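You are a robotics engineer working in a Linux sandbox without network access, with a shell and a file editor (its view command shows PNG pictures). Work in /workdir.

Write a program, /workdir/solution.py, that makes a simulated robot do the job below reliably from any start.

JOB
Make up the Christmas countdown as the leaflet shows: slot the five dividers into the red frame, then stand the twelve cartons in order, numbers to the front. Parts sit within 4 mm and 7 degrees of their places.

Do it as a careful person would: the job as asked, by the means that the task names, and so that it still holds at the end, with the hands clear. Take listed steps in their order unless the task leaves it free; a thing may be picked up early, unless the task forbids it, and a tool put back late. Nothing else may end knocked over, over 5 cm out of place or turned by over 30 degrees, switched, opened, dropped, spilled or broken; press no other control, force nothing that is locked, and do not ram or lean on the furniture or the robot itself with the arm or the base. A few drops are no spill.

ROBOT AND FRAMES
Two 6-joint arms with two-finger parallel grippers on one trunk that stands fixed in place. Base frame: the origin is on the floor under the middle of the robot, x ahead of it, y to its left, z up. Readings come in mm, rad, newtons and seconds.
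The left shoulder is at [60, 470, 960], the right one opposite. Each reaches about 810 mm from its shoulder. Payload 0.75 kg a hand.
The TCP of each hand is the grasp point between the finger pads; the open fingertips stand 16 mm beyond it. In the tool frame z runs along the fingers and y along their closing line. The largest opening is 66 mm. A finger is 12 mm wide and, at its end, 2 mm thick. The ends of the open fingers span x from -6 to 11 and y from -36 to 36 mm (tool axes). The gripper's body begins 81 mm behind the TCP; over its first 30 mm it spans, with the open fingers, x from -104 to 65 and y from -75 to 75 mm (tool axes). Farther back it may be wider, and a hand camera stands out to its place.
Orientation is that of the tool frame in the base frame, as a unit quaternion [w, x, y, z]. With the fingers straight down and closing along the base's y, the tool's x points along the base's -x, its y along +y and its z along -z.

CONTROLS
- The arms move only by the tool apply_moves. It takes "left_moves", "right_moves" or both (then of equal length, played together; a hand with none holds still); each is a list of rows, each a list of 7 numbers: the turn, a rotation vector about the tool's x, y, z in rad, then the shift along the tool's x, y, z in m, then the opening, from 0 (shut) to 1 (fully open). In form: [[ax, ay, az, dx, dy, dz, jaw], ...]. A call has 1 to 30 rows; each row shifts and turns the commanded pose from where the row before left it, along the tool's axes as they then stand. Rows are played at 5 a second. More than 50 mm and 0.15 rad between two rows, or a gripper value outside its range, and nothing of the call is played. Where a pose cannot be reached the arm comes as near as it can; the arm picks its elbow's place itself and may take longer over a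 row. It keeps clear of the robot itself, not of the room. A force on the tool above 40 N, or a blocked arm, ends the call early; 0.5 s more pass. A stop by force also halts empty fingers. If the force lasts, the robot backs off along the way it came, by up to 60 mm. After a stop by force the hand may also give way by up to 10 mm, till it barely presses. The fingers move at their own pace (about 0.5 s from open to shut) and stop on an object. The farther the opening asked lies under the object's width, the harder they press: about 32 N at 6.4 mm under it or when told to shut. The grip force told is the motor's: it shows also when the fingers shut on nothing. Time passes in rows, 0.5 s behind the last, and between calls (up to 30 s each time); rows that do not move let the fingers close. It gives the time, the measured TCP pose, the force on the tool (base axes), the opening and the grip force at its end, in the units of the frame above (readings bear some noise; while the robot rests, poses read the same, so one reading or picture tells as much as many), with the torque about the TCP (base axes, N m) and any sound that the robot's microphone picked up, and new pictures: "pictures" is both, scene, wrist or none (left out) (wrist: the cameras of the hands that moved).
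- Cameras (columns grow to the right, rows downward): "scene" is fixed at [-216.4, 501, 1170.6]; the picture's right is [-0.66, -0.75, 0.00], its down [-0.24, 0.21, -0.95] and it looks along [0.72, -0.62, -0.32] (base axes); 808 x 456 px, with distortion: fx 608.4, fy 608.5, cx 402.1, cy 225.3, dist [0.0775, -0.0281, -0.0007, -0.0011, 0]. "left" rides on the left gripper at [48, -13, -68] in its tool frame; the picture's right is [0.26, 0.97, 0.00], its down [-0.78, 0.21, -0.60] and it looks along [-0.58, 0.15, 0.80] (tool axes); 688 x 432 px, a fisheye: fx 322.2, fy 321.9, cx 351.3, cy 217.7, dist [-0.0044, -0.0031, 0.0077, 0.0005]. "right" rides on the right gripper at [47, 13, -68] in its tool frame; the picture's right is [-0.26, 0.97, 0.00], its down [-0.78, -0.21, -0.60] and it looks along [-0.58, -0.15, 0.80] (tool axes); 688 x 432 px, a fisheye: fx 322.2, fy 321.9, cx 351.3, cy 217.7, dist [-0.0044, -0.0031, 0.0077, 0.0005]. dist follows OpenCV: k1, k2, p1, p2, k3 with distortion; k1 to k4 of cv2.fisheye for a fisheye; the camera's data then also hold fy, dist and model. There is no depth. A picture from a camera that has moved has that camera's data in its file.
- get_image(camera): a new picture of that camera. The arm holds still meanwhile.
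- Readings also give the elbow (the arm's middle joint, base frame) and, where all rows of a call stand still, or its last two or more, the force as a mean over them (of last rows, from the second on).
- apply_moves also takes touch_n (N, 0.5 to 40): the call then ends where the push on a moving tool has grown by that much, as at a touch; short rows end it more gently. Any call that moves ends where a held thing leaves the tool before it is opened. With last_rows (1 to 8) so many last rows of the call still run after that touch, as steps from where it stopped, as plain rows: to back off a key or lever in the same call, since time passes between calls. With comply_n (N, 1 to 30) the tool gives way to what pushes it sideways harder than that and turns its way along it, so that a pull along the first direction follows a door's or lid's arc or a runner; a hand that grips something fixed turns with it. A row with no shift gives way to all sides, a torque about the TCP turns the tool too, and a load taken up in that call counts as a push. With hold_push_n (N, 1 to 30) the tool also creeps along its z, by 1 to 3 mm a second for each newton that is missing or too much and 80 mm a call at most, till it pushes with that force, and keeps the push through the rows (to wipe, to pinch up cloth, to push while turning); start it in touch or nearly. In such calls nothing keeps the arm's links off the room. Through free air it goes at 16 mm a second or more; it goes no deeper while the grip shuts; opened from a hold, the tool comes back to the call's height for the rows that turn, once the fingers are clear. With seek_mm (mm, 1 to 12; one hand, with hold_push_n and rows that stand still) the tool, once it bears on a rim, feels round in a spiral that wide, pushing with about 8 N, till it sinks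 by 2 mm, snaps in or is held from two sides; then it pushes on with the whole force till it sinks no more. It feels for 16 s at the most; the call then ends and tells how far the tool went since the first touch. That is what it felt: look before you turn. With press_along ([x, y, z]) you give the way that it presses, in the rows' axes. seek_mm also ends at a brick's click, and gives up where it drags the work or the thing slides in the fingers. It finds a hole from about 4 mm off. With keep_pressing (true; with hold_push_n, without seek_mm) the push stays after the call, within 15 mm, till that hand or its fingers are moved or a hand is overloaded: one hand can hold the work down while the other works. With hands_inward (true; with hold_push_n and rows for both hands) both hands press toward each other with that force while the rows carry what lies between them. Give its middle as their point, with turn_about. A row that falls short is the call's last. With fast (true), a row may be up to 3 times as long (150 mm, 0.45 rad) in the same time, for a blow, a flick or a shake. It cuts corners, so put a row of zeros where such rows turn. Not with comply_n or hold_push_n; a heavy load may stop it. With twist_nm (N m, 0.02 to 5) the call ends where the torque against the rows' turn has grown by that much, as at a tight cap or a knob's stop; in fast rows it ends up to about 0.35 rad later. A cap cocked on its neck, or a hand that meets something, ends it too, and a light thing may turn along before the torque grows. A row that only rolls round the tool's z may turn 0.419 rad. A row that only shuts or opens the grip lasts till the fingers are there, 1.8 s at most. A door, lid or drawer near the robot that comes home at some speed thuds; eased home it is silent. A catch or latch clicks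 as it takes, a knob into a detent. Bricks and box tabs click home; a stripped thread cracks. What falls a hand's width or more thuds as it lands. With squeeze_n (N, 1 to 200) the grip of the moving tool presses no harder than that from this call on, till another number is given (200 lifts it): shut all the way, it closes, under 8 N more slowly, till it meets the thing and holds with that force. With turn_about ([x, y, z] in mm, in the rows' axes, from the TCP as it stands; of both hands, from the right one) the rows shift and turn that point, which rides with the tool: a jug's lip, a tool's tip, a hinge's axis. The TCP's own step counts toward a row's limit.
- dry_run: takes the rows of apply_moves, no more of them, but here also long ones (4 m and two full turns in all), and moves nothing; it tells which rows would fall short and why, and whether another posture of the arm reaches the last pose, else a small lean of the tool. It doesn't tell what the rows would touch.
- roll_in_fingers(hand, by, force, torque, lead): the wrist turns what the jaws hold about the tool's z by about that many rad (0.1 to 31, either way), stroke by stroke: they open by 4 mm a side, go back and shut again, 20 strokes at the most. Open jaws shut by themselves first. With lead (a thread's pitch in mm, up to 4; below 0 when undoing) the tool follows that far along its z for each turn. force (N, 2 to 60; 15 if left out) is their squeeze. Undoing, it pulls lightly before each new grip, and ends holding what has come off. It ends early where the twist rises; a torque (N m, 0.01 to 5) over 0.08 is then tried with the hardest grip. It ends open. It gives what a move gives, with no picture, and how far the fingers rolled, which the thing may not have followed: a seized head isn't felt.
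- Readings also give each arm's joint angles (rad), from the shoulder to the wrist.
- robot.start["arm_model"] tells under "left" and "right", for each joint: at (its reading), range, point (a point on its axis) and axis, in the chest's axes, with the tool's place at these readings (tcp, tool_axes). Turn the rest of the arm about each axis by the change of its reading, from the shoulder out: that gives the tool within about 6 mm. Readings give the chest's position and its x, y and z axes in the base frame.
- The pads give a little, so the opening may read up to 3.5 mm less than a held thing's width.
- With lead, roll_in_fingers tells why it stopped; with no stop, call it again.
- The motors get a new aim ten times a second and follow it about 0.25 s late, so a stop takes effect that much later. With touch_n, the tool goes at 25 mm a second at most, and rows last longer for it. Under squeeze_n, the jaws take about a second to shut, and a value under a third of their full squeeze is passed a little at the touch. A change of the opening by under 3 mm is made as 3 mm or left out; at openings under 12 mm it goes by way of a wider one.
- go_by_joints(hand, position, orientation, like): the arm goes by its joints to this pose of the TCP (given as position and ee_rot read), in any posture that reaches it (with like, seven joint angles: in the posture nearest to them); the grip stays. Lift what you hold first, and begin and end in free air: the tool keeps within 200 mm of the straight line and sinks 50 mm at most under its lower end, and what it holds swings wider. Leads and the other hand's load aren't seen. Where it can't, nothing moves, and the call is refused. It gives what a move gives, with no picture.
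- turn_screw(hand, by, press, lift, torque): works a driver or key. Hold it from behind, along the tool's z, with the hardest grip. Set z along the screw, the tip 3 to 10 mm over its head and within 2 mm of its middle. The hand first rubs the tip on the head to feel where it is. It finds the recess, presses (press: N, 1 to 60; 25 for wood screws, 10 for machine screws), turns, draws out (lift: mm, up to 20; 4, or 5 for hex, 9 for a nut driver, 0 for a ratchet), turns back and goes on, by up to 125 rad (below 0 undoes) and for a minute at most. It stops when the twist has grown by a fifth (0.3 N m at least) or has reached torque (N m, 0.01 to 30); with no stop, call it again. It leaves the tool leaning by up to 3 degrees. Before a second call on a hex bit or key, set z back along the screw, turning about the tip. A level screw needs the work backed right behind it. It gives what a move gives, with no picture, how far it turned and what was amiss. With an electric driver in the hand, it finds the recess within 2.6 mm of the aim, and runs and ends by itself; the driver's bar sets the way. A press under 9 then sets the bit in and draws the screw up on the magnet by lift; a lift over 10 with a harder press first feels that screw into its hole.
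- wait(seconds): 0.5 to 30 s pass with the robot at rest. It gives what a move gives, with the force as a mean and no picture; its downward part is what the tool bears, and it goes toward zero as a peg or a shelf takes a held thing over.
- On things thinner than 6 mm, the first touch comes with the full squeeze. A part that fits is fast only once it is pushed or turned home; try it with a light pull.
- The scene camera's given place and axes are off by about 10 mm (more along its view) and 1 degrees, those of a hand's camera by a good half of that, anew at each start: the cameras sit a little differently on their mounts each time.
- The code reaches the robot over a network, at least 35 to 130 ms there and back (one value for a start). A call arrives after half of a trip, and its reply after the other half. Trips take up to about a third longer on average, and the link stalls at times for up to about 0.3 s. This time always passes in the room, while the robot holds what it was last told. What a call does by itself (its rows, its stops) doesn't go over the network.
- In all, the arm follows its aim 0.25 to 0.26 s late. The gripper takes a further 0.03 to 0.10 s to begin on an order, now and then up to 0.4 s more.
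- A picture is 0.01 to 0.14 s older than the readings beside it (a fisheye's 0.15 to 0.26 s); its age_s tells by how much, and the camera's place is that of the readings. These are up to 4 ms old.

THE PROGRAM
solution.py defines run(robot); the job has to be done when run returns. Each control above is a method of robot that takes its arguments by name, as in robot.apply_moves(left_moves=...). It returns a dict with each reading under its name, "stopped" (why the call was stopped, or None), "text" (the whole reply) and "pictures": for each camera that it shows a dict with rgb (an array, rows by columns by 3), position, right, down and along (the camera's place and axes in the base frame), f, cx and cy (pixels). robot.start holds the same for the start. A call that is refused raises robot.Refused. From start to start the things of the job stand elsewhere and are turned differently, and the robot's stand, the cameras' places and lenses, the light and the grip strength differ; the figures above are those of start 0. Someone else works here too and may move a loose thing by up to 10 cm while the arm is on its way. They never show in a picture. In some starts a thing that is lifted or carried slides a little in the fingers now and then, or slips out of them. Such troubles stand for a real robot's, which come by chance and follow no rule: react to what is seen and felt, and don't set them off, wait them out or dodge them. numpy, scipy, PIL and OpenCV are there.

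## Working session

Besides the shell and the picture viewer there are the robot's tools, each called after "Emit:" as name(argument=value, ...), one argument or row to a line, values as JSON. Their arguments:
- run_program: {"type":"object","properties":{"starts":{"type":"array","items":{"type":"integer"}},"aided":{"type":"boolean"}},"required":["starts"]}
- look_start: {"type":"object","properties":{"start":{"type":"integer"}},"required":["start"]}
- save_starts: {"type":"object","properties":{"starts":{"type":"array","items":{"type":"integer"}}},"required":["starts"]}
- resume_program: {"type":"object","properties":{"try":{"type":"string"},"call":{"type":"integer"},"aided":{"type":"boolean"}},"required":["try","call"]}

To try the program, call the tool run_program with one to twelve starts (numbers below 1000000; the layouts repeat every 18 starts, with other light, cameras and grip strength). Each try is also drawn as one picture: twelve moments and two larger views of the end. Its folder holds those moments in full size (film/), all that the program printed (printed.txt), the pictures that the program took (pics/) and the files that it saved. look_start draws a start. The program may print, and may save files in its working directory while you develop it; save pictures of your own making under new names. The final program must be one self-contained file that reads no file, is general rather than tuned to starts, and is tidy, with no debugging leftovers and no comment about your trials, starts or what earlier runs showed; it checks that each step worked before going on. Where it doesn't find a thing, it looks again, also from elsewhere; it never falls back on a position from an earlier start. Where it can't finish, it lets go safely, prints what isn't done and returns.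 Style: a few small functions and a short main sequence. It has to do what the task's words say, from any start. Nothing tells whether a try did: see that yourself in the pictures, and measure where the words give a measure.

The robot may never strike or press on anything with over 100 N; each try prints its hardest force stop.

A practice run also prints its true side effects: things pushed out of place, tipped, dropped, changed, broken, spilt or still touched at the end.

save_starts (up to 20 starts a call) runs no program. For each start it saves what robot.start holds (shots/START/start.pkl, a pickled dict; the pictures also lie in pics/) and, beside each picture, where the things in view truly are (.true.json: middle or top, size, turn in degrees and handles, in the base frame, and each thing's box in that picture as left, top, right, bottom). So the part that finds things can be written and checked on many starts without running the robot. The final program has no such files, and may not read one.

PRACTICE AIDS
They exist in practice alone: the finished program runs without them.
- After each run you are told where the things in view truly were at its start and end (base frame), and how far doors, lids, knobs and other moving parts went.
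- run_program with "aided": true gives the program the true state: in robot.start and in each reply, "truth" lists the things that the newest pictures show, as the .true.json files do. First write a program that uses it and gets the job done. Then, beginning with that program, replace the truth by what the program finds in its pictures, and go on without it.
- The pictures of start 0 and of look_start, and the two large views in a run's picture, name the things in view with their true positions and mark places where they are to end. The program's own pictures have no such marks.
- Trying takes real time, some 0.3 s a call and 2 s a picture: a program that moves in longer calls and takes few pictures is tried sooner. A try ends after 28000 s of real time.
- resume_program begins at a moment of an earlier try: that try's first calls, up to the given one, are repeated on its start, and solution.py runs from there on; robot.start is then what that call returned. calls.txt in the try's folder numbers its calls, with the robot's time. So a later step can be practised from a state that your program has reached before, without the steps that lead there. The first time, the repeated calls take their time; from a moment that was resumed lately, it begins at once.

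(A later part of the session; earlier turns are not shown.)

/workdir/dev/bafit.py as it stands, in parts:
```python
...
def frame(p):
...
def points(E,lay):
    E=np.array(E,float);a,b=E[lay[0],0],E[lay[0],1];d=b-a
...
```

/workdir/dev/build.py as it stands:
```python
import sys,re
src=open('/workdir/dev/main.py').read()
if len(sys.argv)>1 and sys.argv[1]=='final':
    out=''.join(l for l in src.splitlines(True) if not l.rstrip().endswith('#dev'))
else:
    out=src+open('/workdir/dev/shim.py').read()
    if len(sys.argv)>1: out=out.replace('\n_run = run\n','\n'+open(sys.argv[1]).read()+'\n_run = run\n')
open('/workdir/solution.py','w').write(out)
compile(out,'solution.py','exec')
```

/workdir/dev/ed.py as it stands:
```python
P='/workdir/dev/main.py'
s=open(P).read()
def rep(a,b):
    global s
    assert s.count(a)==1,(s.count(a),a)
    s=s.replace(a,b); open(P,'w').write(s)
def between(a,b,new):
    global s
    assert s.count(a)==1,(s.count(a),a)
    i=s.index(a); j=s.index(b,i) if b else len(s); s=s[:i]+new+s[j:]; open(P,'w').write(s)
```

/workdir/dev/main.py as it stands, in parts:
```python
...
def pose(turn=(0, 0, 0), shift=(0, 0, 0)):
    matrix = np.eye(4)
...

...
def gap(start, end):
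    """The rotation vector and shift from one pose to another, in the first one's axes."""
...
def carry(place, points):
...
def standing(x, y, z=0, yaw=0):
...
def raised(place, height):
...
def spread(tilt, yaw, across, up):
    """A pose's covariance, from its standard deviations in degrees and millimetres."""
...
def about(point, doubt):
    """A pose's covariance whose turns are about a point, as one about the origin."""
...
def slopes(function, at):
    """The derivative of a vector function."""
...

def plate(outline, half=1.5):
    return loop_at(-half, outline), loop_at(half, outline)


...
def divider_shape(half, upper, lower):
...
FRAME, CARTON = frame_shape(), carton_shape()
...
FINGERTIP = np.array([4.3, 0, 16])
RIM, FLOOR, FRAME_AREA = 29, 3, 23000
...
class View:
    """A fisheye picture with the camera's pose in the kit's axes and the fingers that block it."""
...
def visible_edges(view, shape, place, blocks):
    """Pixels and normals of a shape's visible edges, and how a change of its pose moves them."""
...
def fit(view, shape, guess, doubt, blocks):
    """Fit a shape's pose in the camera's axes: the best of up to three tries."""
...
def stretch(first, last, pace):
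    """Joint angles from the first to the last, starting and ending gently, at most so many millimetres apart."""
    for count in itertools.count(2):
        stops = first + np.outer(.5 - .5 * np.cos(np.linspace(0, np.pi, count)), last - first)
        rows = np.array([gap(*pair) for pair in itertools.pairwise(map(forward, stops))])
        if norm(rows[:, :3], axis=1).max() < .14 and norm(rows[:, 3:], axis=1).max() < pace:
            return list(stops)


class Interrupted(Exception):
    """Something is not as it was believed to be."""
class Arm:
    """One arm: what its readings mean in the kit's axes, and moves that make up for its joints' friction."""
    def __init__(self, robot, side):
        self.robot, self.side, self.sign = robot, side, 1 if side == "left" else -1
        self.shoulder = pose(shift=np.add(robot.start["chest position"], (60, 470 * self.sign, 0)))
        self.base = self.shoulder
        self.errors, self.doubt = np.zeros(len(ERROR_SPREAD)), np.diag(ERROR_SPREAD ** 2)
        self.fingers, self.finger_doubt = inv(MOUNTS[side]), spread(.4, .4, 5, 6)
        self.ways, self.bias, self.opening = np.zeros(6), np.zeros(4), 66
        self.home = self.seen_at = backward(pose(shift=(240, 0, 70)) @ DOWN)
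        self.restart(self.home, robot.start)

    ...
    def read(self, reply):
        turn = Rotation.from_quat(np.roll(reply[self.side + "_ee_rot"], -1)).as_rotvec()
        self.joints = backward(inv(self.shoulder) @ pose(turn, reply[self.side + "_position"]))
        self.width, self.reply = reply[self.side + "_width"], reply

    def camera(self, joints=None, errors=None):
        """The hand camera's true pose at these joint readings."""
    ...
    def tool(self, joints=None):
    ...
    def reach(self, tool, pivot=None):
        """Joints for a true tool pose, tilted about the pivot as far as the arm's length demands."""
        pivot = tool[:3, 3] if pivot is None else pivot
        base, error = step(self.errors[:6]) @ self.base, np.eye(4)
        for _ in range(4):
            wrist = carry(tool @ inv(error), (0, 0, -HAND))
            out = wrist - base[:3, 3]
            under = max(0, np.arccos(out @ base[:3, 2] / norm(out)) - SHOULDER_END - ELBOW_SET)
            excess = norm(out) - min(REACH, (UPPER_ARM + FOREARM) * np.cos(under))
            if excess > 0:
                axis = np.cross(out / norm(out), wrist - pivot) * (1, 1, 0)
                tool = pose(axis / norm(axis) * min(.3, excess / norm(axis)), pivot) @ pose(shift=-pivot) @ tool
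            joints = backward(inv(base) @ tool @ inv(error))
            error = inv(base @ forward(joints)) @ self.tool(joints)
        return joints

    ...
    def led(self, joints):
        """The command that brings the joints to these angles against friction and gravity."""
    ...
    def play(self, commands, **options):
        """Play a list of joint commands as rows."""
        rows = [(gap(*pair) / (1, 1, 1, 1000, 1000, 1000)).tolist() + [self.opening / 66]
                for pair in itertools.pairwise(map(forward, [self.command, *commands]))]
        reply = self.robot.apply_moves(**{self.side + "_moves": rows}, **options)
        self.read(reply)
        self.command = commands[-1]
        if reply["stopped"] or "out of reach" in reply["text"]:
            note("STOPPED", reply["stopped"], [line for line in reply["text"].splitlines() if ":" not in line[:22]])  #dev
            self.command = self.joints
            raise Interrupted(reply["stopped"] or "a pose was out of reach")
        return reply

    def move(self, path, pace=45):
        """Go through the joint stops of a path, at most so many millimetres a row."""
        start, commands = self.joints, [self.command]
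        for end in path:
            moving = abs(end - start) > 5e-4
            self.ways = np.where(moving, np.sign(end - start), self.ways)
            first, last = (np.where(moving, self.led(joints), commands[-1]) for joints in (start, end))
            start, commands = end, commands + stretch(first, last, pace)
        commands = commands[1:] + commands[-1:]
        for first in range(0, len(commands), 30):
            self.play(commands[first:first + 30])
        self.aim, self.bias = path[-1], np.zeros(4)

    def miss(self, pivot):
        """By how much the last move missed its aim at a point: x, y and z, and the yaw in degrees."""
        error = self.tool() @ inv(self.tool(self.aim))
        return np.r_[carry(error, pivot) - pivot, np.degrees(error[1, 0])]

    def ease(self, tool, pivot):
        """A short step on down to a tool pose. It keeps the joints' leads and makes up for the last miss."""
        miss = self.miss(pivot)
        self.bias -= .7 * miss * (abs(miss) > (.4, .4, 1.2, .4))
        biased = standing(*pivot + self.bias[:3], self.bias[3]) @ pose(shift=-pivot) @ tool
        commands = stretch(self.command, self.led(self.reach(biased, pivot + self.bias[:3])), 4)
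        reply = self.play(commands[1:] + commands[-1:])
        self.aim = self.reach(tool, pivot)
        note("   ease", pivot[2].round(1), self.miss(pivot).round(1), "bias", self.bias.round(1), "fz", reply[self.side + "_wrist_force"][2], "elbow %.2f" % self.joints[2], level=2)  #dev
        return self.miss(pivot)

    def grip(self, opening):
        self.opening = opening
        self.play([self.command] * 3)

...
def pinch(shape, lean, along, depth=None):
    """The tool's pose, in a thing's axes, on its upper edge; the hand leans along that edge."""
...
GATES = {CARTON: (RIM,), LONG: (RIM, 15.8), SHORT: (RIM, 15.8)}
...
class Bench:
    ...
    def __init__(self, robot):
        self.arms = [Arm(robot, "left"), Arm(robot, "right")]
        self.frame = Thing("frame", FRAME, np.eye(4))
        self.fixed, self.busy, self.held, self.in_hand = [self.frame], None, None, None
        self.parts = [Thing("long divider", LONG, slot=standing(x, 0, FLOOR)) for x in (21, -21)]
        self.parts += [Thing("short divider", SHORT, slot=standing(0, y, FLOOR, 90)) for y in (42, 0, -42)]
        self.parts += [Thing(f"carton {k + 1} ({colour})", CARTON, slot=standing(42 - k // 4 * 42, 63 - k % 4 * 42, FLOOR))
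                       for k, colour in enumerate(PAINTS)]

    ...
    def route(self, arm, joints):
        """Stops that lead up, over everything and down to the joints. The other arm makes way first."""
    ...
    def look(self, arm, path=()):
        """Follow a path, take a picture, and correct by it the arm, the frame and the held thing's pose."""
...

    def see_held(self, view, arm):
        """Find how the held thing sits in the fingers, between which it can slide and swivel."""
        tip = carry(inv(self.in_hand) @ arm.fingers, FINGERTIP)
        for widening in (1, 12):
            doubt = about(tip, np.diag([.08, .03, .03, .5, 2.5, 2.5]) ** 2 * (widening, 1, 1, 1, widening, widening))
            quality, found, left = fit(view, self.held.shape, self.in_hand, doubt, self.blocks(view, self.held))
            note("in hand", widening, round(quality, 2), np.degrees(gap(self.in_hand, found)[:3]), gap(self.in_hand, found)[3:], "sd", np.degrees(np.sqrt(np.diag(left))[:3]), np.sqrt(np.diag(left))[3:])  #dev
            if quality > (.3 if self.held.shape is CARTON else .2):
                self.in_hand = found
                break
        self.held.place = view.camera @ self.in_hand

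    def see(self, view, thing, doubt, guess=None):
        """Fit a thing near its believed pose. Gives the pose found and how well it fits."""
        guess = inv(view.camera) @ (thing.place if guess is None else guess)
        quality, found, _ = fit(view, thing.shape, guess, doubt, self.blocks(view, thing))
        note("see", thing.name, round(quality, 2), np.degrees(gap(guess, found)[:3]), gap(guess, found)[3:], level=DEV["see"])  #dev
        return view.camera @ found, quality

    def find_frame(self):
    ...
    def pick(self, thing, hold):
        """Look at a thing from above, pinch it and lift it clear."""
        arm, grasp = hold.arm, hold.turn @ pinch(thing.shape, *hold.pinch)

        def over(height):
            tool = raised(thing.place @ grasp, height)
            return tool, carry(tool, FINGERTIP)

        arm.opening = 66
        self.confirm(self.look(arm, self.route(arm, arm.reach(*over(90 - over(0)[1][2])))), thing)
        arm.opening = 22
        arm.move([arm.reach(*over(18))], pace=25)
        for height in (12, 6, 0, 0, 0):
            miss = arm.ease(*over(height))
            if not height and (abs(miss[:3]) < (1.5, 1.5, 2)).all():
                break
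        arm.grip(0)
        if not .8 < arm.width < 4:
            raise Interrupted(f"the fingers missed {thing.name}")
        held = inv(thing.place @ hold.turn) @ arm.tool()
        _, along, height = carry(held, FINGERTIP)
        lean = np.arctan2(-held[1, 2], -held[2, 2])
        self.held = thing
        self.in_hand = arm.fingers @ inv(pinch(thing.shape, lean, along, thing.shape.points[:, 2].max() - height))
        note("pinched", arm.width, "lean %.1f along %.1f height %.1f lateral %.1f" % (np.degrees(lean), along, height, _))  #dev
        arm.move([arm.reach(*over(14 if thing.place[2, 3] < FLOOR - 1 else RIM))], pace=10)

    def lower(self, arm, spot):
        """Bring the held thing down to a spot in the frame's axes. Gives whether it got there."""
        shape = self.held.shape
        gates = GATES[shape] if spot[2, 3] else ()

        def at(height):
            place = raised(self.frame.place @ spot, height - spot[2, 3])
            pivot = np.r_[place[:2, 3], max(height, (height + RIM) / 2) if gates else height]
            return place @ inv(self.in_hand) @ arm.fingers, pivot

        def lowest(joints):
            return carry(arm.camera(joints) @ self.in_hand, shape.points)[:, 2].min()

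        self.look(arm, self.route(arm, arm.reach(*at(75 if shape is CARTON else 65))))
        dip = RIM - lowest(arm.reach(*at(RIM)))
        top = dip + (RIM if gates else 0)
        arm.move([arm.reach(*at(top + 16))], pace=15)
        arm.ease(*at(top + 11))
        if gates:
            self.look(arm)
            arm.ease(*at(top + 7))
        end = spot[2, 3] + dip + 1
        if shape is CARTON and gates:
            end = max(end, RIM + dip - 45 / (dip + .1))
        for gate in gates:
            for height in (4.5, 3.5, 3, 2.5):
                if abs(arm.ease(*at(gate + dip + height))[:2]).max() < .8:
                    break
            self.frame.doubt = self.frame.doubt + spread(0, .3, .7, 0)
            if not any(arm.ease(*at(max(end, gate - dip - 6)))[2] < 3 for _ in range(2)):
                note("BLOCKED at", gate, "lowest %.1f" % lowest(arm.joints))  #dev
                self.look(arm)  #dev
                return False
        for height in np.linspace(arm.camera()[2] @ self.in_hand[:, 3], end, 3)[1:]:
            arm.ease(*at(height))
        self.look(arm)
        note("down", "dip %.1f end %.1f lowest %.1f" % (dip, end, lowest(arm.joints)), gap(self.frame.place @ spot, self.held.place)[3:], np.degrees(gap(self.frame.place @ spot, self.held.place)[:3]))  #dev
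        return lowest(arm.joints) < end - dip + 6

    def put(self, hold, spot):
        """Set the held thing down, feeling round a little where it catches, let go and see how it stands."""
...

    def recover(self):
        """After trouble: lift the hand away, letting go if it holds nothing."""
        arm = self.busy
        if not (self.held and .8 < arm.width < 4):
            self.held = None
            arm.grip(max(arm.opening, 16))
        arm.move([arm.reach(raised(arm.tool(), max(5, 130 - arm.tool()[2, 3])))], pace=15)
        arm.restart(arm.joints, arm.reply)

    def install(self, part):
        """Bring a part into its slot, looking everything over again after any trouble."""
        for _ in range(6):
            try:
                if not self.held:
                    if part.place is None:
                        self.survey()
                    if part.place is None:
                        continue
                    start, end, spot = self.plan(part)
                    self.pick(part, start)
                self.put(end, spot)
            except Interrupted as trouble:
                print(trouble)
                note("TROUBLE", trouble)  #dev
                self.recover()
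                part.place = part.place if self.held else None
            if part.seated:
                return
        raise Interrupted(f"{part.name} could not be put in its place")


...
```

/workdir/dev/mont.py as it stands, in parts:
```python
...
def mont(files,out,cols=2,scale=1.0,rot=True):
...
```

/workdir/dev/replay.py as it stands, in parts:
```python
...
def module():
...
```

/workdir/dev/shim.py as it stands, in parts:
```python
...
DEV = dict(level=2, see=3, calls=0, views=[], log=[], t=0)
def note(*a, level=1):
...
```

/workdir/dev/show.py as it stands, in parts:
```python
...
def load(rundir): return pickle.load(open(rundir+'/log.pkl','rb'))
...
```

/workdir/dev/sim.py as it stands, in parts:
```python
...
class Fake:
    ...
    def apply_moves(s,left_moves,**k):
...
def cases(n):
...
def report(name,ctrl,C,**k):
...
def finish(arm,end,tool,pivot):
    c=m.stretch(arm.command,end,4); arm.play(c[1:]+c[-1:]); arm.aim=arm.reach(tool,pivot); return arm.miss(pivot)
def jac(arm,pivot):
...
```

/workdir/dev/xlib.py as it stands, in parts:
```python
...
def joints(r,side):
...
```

```bash
cd /workdir/dev && cat > t32.py <<'E'
import replay,sys,pickle,numpy as np,cv2
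from numpy.linalg import inv
from mont import mont
m=replay.module(); m.DEV['level']=0; ims=[]
for a in sys.argv[1:]:
  n,c=a.split(':')
  o=[o for o in pickle.load(open(f'held_{n}.pkl','rb')) if o['call']==int(c)][0]
  v=m.View.__new__(m.View); v.__dict__.update(o['view']); v.image=v.image.astype(np.float32)
  shape={'long':m.LONG,'short':m.SHORT,'carton':m.CARTON}[o['name'].split()[0]]
  tip=m.carry(inv(o['prior'])@o['fingers'],m.FINGERTIP)
  f=m.fit(v,shape,o['prior'],m.about(tip,np.diag([.1,.03,.03,.5,4,4])**2),o['blocks'])
  for P in (None,o['prior'],f.place):
    s=3; x0,y0=330,0; im=cv2.resize((255*(v.image[y0:y0+200,x0:x0+170]/255)**.6).astype(np.uint8)[:,:,::-1],None,fx=s,fy=s,interpolation=cv2.INTER_CUBIC)
    if P is not None:
      for u in m.visible_edges(v,shape,P,o['blocks'])[0]: cv2.circle(im,(int(((u[0]-x0+.5)*s-.5)*8),int(((u[1]-y0+.5)*s-.5)*8)),9,(0,255,0),-1,cv2.LINE_AA,3)
    ims.append(im[::-1,::-1].copy())
mont(ims,'a.png',3,1,False)
E
python t32.py 17_2:75 17_9:73; grep -v "candidate" ../runs/017_start2/notes.txt | sed -n '/plan long/,+32p' | head -48 | cut -c1-170;  grep fingers ../runs/017_start2/notes.txt | cut -c1-150
```

```text
[62 132] plan long divider right lean 15 along 21 cost 4 (2 + 2) direct 4 to [21.  0.  3.] twist 0
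[65 152] frame right 1 0.69 [ 0.02 -0.02 -0.02] [-0.69  0.69 -1.44] sd [0.97 1.2  0.94] [0.18 0.32 0.28] at [0. 0. 0.]
[65 152] see long divider 0.36 [-0.09 -0.29 -0.15] [-0.77 -0.54  0.43]
[67 156]    ease 30.9 [ 0.5 -0.6 -1.5  0. ] bias [-0.5  0.3  0.   0. ] fz 2.8 elbow 1.10
[68 157]    ease 24.9 [-0.5 -1.2 -0.7 -0. ] bias [-0.8  0.8  1.   0. ] fz 3.6 elbow 1.10
[69 158]    ease 18.9 [-1.7 -3.2 -3.7 -0. ] bias [-0.5  1.6  1.   0. ] fz 3.6 elbow 1.11
[70 159]    ease 18.9 [-0.1  0.1 -1.8 -0.1] bias [0.7 3.8 3.6 0. ] fz 2.1 elbow 1.08
[71 160] pinched 1.7 lean 15.2 along 21.1 height 16.5 lateral -0.1
[75 172] in hand 1 0.52 [ 1.55  0.42 -0.45] [-0.18  3.04  2.38] sd [2.43 0.28 0.35] [0.26 1.6  1.87]
[75 172] frame right 1 0.7 [ 0.03 -0.06 -0.02] [0.06 0.13 0.88] sd [0.84 0.8  0.77] [0.05 0.18 0.1 ] at [0. 0. 0.]
[77 175]    ease 40.0 [ 1.1 -1.3  0.8  0. ] bias [-0.6  1.1  0.   0. ] fz 3.6 elbow 1.16
[78 176] in hand 1 0.5 [ 1.04  0.15 -0.13] [0.1  1.61 0.93] sd [2.19 0.26 0.33] [0.24 1.41 1.76]
[78 176] frame right 1 0.73 [ 0.07 -0.01 -0.05] [ 0.    0.46 -0.02] sd [0.55 0.53 0.53] [0.05 0.12 0.09] at [0. 0. 0.]
[79 177]    ease 36.0 [-0.4  1.   0.6  0.2] bias [-1.4  2.   0.   0. ] fz 4.6 elbow 1.17
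[80 178]    ease 33.5 [-0.6  0.9 -0.1  0.2] bias [-1.4  1.3  0.   0. ] fz 2.4 elbow 1.17
[81 179]    ease 32.5 [-0.2 -0.5 -0.4  0.2] bias [-0.9  0.7  0.   0. ] fz 3.6 elbow 1.18
[82 181]    ease 26.0 [ 0.1 -0.1  0.   0.1] bias [-0.9  1.1  0.   0. ] fz 3.8 elbow 1.17
[83 182]    ease 24.7 [ 0.3 -0.1  1.1  0.1] bias [-0.9  1.1  0.   0. ] fz 3.4 elbow 1.18
[84 184]    ease 19.4 [ 0.4 -0.3  2.7  0.2] bias [-0.9  1.1  0.   0. ] fz 6.2 elbow 1.18
[85 185]    ease 18.6 [ 0.6 -0.6  2.6  0.2] bias [-0.9  1.1 -1.9  0. ] fz 8.6 elbow 1.18
[86 186]    ease 16.5 [ 1.6  0.1  6.6 -0. ] bias [-1.3  1.5 -3.7  0. ] fz 15.1 elbow 1.18
[87 187] in hand 1 0.48 [-0.44 -0.04 -0.18] [0.07 0.69 0.81] sd [2.31 0.29 0.33] [0.25 1.45 1.85]
[87 187] frame right 1 0.6 [ 0.11 -0.21  0.16] [ 1.5  -0.66 -1.17] sd [1.13 1.12 0.55] [0.07 0.1  0.09] at [0. 0. 0.]
[87 187] down dip 0.0 end 4.0 lowest 10.7 [-0.44  1.55  8.55] [-0.61  0.36 -0.47]
[90 192] in hand 1 0.54 [-0.75  0.26  0.07] [-0.06 -0.22  0.71] sd [2.3  0.26 0.32] [0.24 1.43 1.86]
[90 192] frame right 1 0.67 [ 0.01 -0.08  0.06] [ 0.46 -0.27  0.35] sd [0.84 0.81 0.56] [0.05 0.18 0.09] at [0.25 1.1  0.79]
[92 194]    ease 40.0 [-1.9 -2.5 -2.6  0. ] bias [0.  1.8 1.2 0. ] fz 1.1 elbow 1.13
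[93 195] in hand 1 0.53 [-0.54 -0.07  0.14] [ 0.1  -0.39  0.08] sd [2.3  0.25 0.32] [0.24 1.43 1.82]
[93 195] frame right 1 0.73 [ 0.01  0.01 -0.02] [-0.24 -0.04 -0.01] sd [0.66 0.64 0.41] [0.05 0.12 0.08] at [0.3  1.22 0.7 ]
[94 196]    ease 36.0 [-1.3 -1.1 -0.7  0.3] bias [1.2 3.5 3.  0. ] fz 1.6 elbow 1.12
[95 197]    ease 33.5 [-0.4 -0.4 -1.3  0.3] bias [2.2 4.3 3.  0. ] fz 2.8 elbow 1.11
[96 199]    ease 26.0 [1.5 0.4 0.9 0.3] bias [2.5 4.7 3.9 0. ] fz 2.5 elbow 1.11
[97 200]    ease 24.7 [2.  1.3 2.8 0.2] bias [1.4 4.4 3.9 0. ] fz 4.4 elbow 1.11
[277 423] plan long divider right lean 15 along 21 cost 4 (2 + 2) direct 4 to [-21.   0.   3.] twist 0
[280 434] frame right 1 0.56 [-0.13 -0.21  0.16] [-0.77  1.12  1.28] sd [0.95 1.11 0.82] [0.38 0.36 0.46] at [ 1.82 18.72 20.73]
[280 434] see long divider 0.44 [-0.16  0.01 -0.21] [-1.84 -1.62  0.51]
[282 437]    ease 31.1 [ 0.8 -0.4  0.2 -0. ] bias [-0.6  0.   1.   0. ] fz 4.2 elbow 1.26
[283 439]    ease 25.1 [ 0.2 -1.4 -0.3 -0.1] bias [-1.2  0.   1.   0. ] fz 4.8 elbow 1.26
[284 440]    ease 19.1 [-0.5 -2.2 -1.6 -0. ] bias [-1.2  1.   1.   0. ] fz 3.4 elbow 1.27
[285 441]    ease 19.1 [-0.6 -2.4 -2.7 -0.1] bias [-0.9  2.5  2.1  0. ] fz 3.4 elbow 1.26
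[286 442]    ease 19.1 [ 0.1 -1.  -0.7 -0.2] bias [-0.5  4.2  4.   0. ] fz 2.3 elbow 1.25
[287 443] pinched 1.7 lean 15.3 along 20.5 height 17.5 lateral 0.3
[291 456] in hand 1 0.53 [ 2.33  0.53 -0.55] [-0.21  2.74  2.07] sd [2.42 0.28 0.34] [0.25 1.6  1.87]
[291 456] frame right 1 0.64 [0.01 0.02 0.05] [ 0.06 -0.34 -0.46] sd [0.82 0.8  0.65] [0.06 0.11 0.14] at [ 1.84 18.98 21.01]
[293 458]    ease 40.0 [-0.6 -0.8  0.2 -0. ] bias [0.7 0.  0.  0. ] fz 3.7 elbow 1.19
[294 459] in hand 1 0.52 [ 0.87  0.08 -0.06] [0.14 1.3  0.74] sd [2.25 0.26 0.33] [0.24 1.45 1.82]
[294 459] frame right 1 0.7 [ 0.01  0.02 -0.07] [-0.16 -0.26 -0.02] sd [0.66 0.65 0.51] [0.05 0.1  0.1 ] at [ 1.85 19.02 21.14]
[295 460]    ease 36.0 [ 0.3  0.5  1.5 -0. ] bias [1.1 0.6 0.  0. ] fz 4.5 elbow 1.20
[4 9] fingers left 66.1 0.87 [ 0.04 -0.06 -0.25] [-2.69 -1.76 -0.34] [0.06 0.06 0.16]
[6 11] fingers left 66.1 0.81 [ 0.02 -0.09 -0.27] [-2.7  -1.77 -0.32] [0.05 0.05 0.13]
[8 14] fingers left 50.1 0.8 [ 0.01 -0.08 -0.28] [-2.72 -1.77 -0.32] [0.05 0.04 0.12]
[10 20] fingers left 66.1 0.86 [ 0.02 -0.08 -0.24] [-2.65 -1.69 -0.33] [0.05 0.04 0.11]
[12 23] fingers left 50.1 0.78 [ 0.02 -0.09 -0.22] [-2.64 -1.66 -0.35] [0.05 0.04 0.12]
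[14 27] fingers left 66.1 0.74 [ 0.04 -0.08 -0.18] [-2.68 -1.66 -0.31] [0.05 0.04 0.11]
[16 34] fingers left 50.1 0.76 [ 0.05 -0.08 -0.18] [-2.63 -1.72 -0.16] [0.05 0.04 0.12]
[18 38] fingers left 66.1 0.8 [ 0.03 -0.08 -0.21] [-2.68 -1.77 -0.11] [0.05 0.04 0.11]
[21 49] fingers right 66.1 0.76 [-0.04  0.28  0.3 ] [4.04 2.33 5.71] [0.06 0.06 0.17]
[23 52] fingers right 50.1 0.7 [-0.08  0.32  0.29] [4.04 2.33 5.74] [0.05 0.04 0.14]
[25 59] fingers right 66.1 0.73 [-0.07  0.29  0.3 ] [3.99 2.33 5.83] [0.05 0.05 0.12]
[27 62] fingers right 50.1 0.71 [-0.07  0.26  0.29] [4.   2.35 5.9 ] [0.05 0.04 0.12]
[29 66] fingers right 66.1 0.76 [-0.07  0.24  0.29] [3.96 2.29 5.94] [0.04 0.04 0.12]
[31 73] fingers right 50.1 0.75 [-0.08  0.25  0.3 ] [3.97 2.4  6.05] [0.05 0.04 0.12]
[33 77] fingers right 66.1 0.76 [-0.09  0.24  0.32] [3.92 2.41 6.02] [0.04 0.04 0.12]
```

View /workdir/dev/a.png

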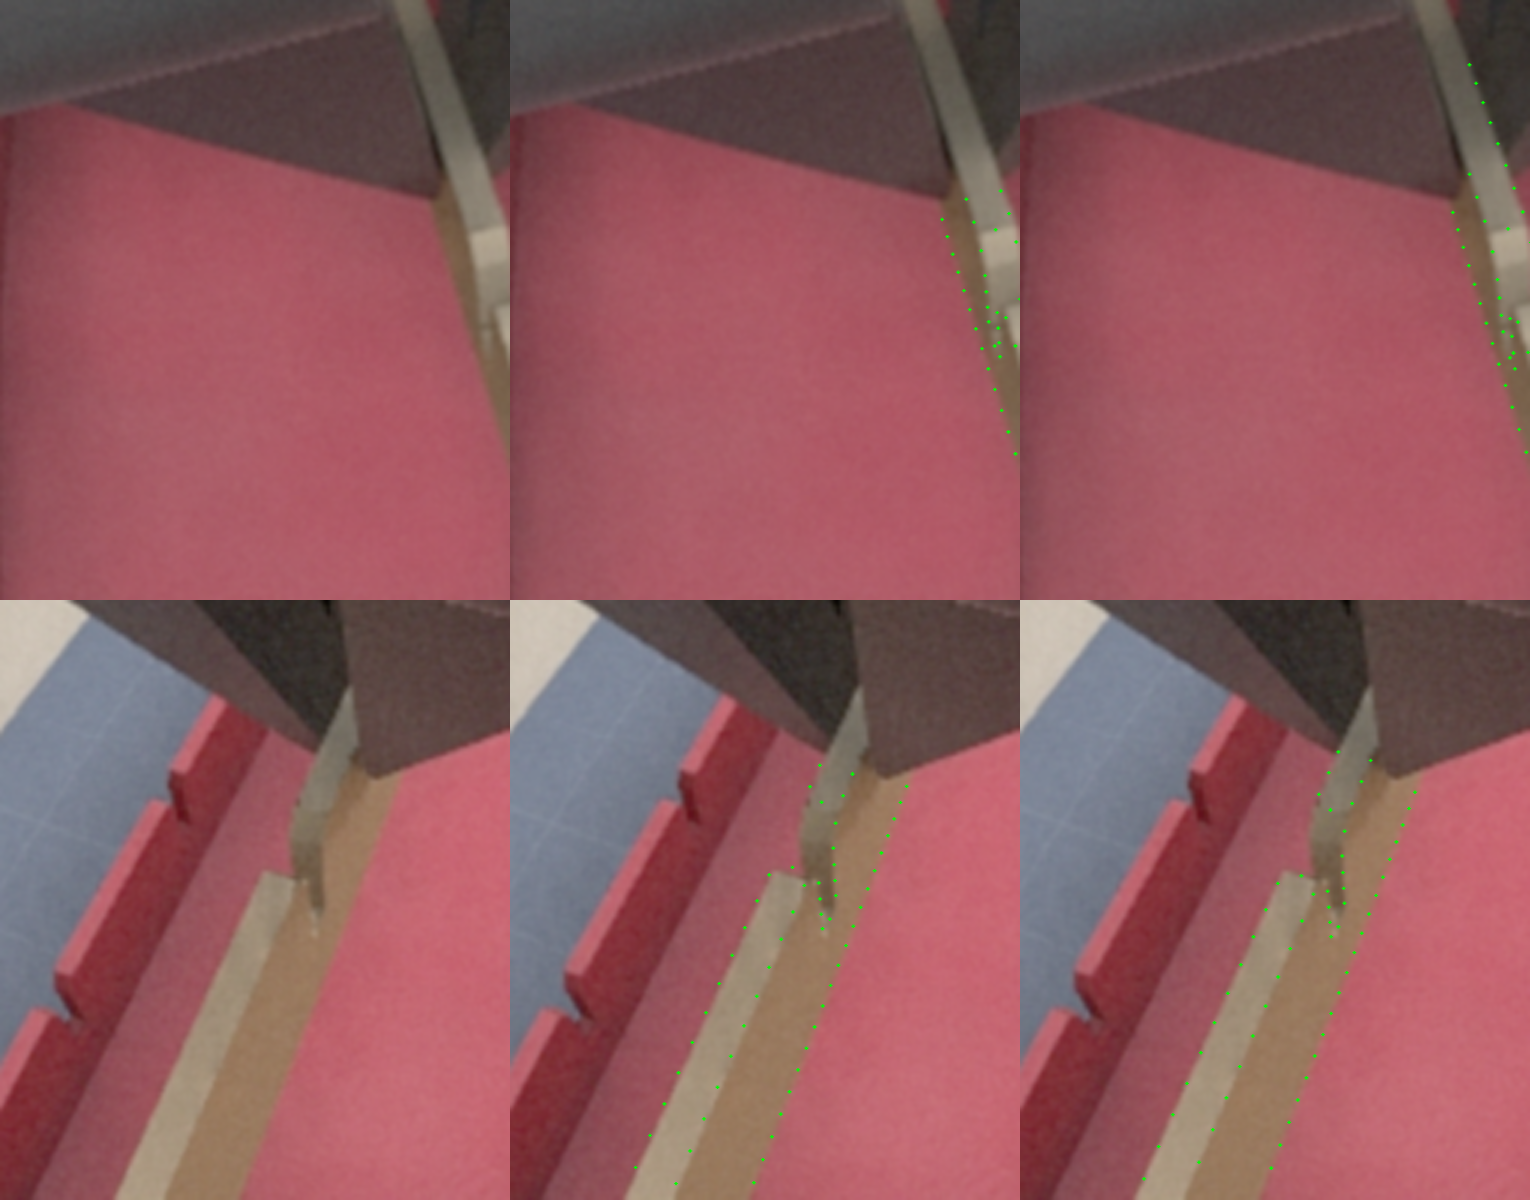

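```bash
cd /workdir/dev && cat > t33.py <<'E'
import replay,sys,pickle,numpy as np
from numpy.linalg import inv
m=replay.module(); m.DEV['level']=0; np.set_printoptions(precision=1,suppress=True,linewidth=200)
S={}
for h in (1.5,1.55,1.6,1.65):
    m.plate.__defaults__=(h,); S[h]={'long':m.divider_shape(90,(-42,0,42),()),'short':m.divider_shape(69,(),(-21,21))}
for n in sys.argv[1:]:
  for o in pickle.load(open(f'held_{n}.pkl','rb')):
    if o['n']>1 or o['name'][0]=='c': continue
    v=m.View.__new__(m.View); v.__dict__.update(o['view']); v.image=v.image.astype(np.float32)
    tip=m.carry(inv(o['prior'])@o['fingers'],m.FINGERTIP)
    def at(g): return np.r_[np.degrees(g[:3]),g[3:]+np.cross(g[:3],tip)][[0,4,5]]
    r=[]
    for h in S:
        shape=S[h][o['name'].split()[0]]
        f0=m.fit(v,shape,o['prior'],m.about(tip,np.diag([.01,.015,.015,.4,.8,.7])**2),o['blocks'])
        f=m.fit(v,shape,o['prior'],m.about(tip,np.diag([.1,.03,.03,.5,4,4])**2),o['blocks']); r.append('| %.2f %.2f %s'%(f0.quality,f.quality,at(m.gap(o['prior'],f.place))))
    print(n,o['call'],o['name'][:5],'%.0f'%np.degrees(o['pinch'][0]),*r)
E
python t33.py 17_9 17_0 17_2
```

```text
17_9 73 long  15 | 0.46 0.46 [0.1 0.9 0. ] | 0.46 0.45 [-0.2  0.4 -0.6] | 0.45 0.46 [-0.4 -0.1 -1.3] | 0.45 0.46 [-0.9 -0.5 -1.8]
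17_9 98 long  15 | 0.44 0.44 [0.2 0.8 1.3] | 0.43 0.43 [0.2 0.4 0.4] | 0.45 0.44 [-0.3 -0.1 -0.3] | 0.44 0.43 [-0.8 -0.5 -0.7]
17_9 125 short 15 | 0.47 0.46 [1.5 0.2 0.9] | 0.48 0.47 [0.4 0.  0.3] | 0.49 0.47 [-0.3 -0.1 -0.3] | 0.49 0.47 [-1.4 -0.4 -0.9]
17_9 155 short 15 | 0.51 0.49 [0.8 0.6 0.7] | 0.51 0.51 [ 0.2  0.4 -0. ] | 0.50 0.51 [-0.8 -0.  -0.7] | 0.50 0.50 [-1.7 -0.2 -1.1]
17_9 184 short 42 | 0.50 0.50 [-0.1 -0.1 -0.6] | 0.49 0.49 [-0.3 -0.5 -0.9] | 0.44 0.47 [-0.5 -0.9 -1.2] | 0.42 0.42 [-0.5 -1.1 -1.4]
17_0 74 long  35 | 0.44 0.44 [0.1 1.3 1.1] | 0.44 0.44 [-0.4  0.6  0.7] | 0.38 0.45 [-0.9 -0.2  0.4] | 0.38 0.44 [-1.7 -0.9  0.3]
17_0 341 long  35 | 0.50 0.51 [0.4 2.  2.1] | 0.52 0.51 [0.1 1.  1.6] | 0.46 0.52 [-0.1 -0.   0.9] | 0.46 0.46 [-0.6 -1.   0.5]
17_0 421 long  25 | 0.19 0.22 [-4.7 -1.   1. ] | 0.19 0.21 [-4.5 -1.   0.9] | 0.22 0.22 [-3.  -0.8  0.4] | 0.23 0.25 [-2.5 -1.   0.1]
17_2 75 long  15 | 0.34 0.52 [2.4 3.7 4.2] | 0.43 0.52 [1.  2.7 3.4] | 0.43 0.52 [0.4 1.8 2.4] | 0.43 0.52 [-0.3  0.9  1.4]
17_2 291 long  15 | 0.45 0.54 [2.8 2.9 3.9] | 0.54 0.54 [1.6 1.8 3. ] | 0.53 0.54 [0.4 0.8 2.1] | 0.54 0.53 [-0.3 -0.   1.2]
17_2 334 short 25 | 0.45 0.51 [-0.7  0.8  1.1] | 0.53 0.53 [-0.4  0.1  0.3] | 0.52 0.53 [-0.4 -0.3 -0.2] | 0.50 0.44 [-0.1 -0.9 -1. ]
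17_2 398 short 25 | 0.32 0.29 [ -0.7 -13.6   0.4] | 0.32 0.36 [-1.7  1.7 -1. ] | 0.32 0.30 [ -2.7 -13.6  -0.6] | 0.25 0.28 [ -3.5 -17.   -1. ]
```

```bash
cd /workdir/dev && cp main.py main_v2.py && cat > e2.py <<'E'
from ed import *
rep('''def plate(outline, half=1.5):''','''def plate(outline, half=1.55):''')
rep('''        self.ways, self.bias, self.opening = np.zeros(6), np.zeros(4), 66
''','''        self.ways, self.bias, self.opening = np.zeros(6), np.zeros(6), 66
''')
rep('''        self.width, self.reply = reply[self.side + "_width"], reply
''','''        self.width, self.load, self.reply = reply[self.side + "_width"], reply[self.side + "_wrist_force"][2], reply
''')
between('''    def move(self, path, pace=45):''','''    def grip(self, opening):''','''    def move(self, path, pace=45):
        """Go through the joint stops of a path, at most so many millimetres a row."""
        start, commands = self.joints, [self.command]
        for end in path:
            moving = abs(end - start) > 5e-4
            self.ways = np.where(moving, np.sign(end - start), self.ways)
            first, last = (np.where(moving, self.led(joints), commands[-1]) for joints in (start, end))
            start, commands = end, commands + stretch(commands[-1], first, 45) + stretch(first, last, pace)
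        commands = commands[1:] + commands[-1:]
        for first in range(0, len(commands), 30):
            self.play(commands[first:first + 30])
        self.aim, self.bias = path[-1], np.zeros(6)

    def miss(self, pivot, joints=None):
        """By how much the last move missed its aim at a point: x, y and z, and the yaw in degrees."""
        error = self.tool(joints) @ inv(self.tool(self.aim))
        return np.r_[carry(error, pivot) - pivot, np.degrees(error[1, 0])]

    def ease(self, tool, pivot):
        """A short step on down to a tool pose. All joints but the sticky elbow make up for the last miss."""
        miss, effect = self.miss(pivot), slopes(functools.partial(self.miss, pivot), self.joints) * (1, 1, 0, 1, 1, 1)
        miss *= abs(miss) > (.4, .4, 1.2, .4)
        self.bias -= .7 * effect.T @ solve(effect @ effect.T + np.diag([1e3, 1e3, 1e3, 100]), miss)
        self.aim = self.reach(tool, pivot)
        commands = stretch(self.command, self.led(self.aim) + self.bias, 4)
        self.play(commands + commands[-1:])
        note("   ease", pivot[2].round(1), self.miss(pivot).round(1), "bias", (1000 * self.bias).round(), "fz", self.load, "elbow %.2f" % self.joints[2], level=2)  #dev
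        return self.miss(pivot)

''')
rep('''    """Joint angles from the first to the last, starting and ending gently, at most so many millimetres apart."""''',
'''    """Joint angles that lead on to the last, starting and ending gently, at most so many millimetres apart."""''')
rep("            return list(stops)\n","            return list(stops[1:])\n")
between('''    def see_held(self, view, arm):''','''    def see(self, view, thing''','''    def see_held(self, view, arm):
        """Find how the held thing sits: nearly as it was pinched, unless it plainly slid or swivelled."""
        shape, blocks = self.held.shape, self.blocks(view, self.held)
        tip = carry(inv(self.pinched) @ arm.fingers, FINGERTIP)
        firm, slid = (fit(view, shape, self.pinched, about(tip, np.diag(doubt) ** 2), blocks)
                      for doubt in ([.01, .015, .015, .4, .8, .7], [.1, .03, .03, .5, 4, 4]))
        if max(firm.quality, slid.quality) < .3:
            slid = fit(view, shape, self.pinched, about(tip, np.diag([.3, .03, .03, .5, 8, 8]) ** 2), blocks)
        shift = norm(carry(slid.place, shape.points) - carry(firm.place, shape.points), axis=1).max()
        def show(f): g = gap(self.pinched, f.place); return "%.2f %s" % (f.quality, np.r_[np.degrees(g[:3]), g[3:] + np.cross(g[:3], tip)].round(1))  #dev
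        note("in hand", show(firm), show(slid), "shift %.1f" % shift)  #dev
        if slid.quality > max(.25, firm.quality + .04) and (shape is CARTON or shift > 6):
            self.in_hand = self.pinched = slid.place
            note("SLID")  #dev
        elif firm.quality > .2:
            self.in_hand = firm.place
        self.held.place = view.camera @ self.in_hand

''')
rep('''        self.fixed, self.busy, self.held, self.in_hand = [self.frame], None, None, None
''','''        self.fixed, self.busy = [self.frame], None
        self.held = self.pinched = self.in_hand = None
''')
rep('''        self.in_hand = arm.fingers @ inv(pinch(thing.shape, lean, along, thing.shape.points[:, 2].max() - height))
''','''        self.pinched = arm.fingers @ inv(pinch(thing.shape, lean, along, thing.shape.points[:, 2].max() - height))
        self.in_hand = self.pinched
''')
rep('''        self.held = thing
        self.pinched''','''        self.held = thing
        self.pinched''')
between('''    def lower(self, arm, spot):''','''    def recover(self):''','''    def lower(self, arm, spot):
        """Bring the held thing down to a spot in the frame's axes. Gives whether it got there."""
        shape = self.held.shape
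        gates = GATES[shape] if spot[2, 3] else ()

        def at(height):
            place = raised(self.frame.place @ spot, height - spot[2, 3])
            if height < inside:
                place[:2, 3] += (spot[:2, 3] - place[:2, 3]).clip(-2.5, 2.5)
            pivot = np.r_[place[:2, 3], max(height, (height + RIM) / 2) if gates else height]
            return place @ inv(self.in_hand) @ arm.fingers, pivot

        def foot():
            return arm.camera()[2] @ self.in_hand[:, 3]

        def sink(height):
            for _ in range(12):
                if foot() < height + 1.5 or arm.load > free + 5:
                    break
                arm.ease(*at(max(height, foot() - 6)))
            return foot() < height + 5

        inside = gates[-1] - 8 if gates else -1
        self.look(arm, self.route(arm, arm.reach(*at(75))))
        dip = RIM - carry(arm.camera(arm.reach(*at(RIM))) @ self.in_hand, shape.points)[:, 2].min()
        top = dip + (RIM if gates else 0)
        arm.move([arm.reach(*at(top + 16))], pace=15)
        free = max(3, arm.load)
        arm.ease(*at(top + 11))
        self.look(arm)
        arm.ease(*at(top + 7))
        end = spot[2, 3] + dip + 1
        if shape is CARTON and gates:
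            end = max(end + 2, RIM + dip - 45 / (dip + .1))
        for gate in gates:
            if not sink(gate + dip + 7):
                break
            for height in (4.5, 3.5, 3, 2.5):
                if abs(arm.ease(*at(gate + dip + height))[:2]).max() < .8:
                    break
            self.frame.doubt = self.frame.doubt + spread(0, .4, 1, 0)
        down = sink(end)
        self.look(arm)
        note("down" if down else "BLOCKED", "dip %.1f end %.1f foot %.1f" % (dip, end, foot()), gap(self.frame.place @ spot, self.held.place)[3:], np.degrees(gap(self.frame.place @ spot, self.held.place)[:3]))  #dev
        return down

    def put(self, hold, spot):
        """Set the held thing down, trying a little to the sides where it catches, let go and see how it stands."""
        arm, thing = hold.arm, self.held
        for aside in ((0, 0), (0, 0), (0, 1.5), (0, -1.5), (1, 0), (-1, 0), (0, 3), (0, -3)):
            if self.lower(arm, spot @ standing(*aside) @ hold.turn):
                break
            arm.move([arm.reach(raised(arm.tool(), 20))], pace=10)
        else:
            raise Interrupted(f"{thing.name} does not go in")
        arm.grip(16)
        self.held, tool = None, arm.tool()
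        arm.move([arm.reach(raised(tool, 14))], pace=10)
        arm.opening, thing.place = 66, self.frame.place @ spot
        view = self.look(arm, [arm.reach(raised(tool, 95 - carry(tool, FINGERTIP)[2]))])
        place = self.frame.place @ spot
        for doubt in (spread(2, 2, 1, 2), spread(8, 5, 4, 10)):
            thing.place, quality = self.see(view, thing, doubt, place)
            if quality > .25:
                break
        else:
            raise Interrupted(f"{thing.name} is not seen where it was put")
        off = gap(place, thing.place)
        thing.seated = spot is thing.slot and norm(off[3:]) < 3.5 and norm(off[:3]) < np.radians(5)
        note("RESULT", thing.name, thing.seated, round(quality, 2), off[3:], np.degrees(off[:3]), "frame", gap(np.eye(4), self.frame.place)[2:5] * (57.3, 1, 1))  #dev

''')
rep('''        reply = self.robot.apply_moves(**{self.side + "_moves": rows}, **options)
''','''        try:
            reply = self.robot.apply_moves(**{self.side + "_moves": rows}, **options)
        except self.robot.Refused as refusal:
            raise Interrupted(refusal) from refusal
''')
rep("        for _ in range(6):\n            try:","        for _ in range(4):\n            try:")
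E
python e2.py && python build.py && sed -i "s/c=m.stretch(arm.command,end,4); arm.play(c\[1:\]+c\[-1:\])/c=m.stretch(arm.command,end,4); arm.play(c+c[-1:])/" sim.py && python -c "
import sim
C=sim.cases(100); sim.report('ease',sim.m.Arm.ease,C)"
```

```text
ease             far  rms [0.6 0.4 1.3 1.3 1.2 2.7 1.3 0.8 3.5 1.1 0.8 2.4] n 3.7 P(>1.1) 0.11 P(after>1.5) 0.67
ease             near rms [0.5 0.4 1.  0.9 0.7 1.4 1.  0.7 1.4 1.  0.7 1.4] n 3.7 P(>1.1) 0.05 P(after>1.5) 0.41
```

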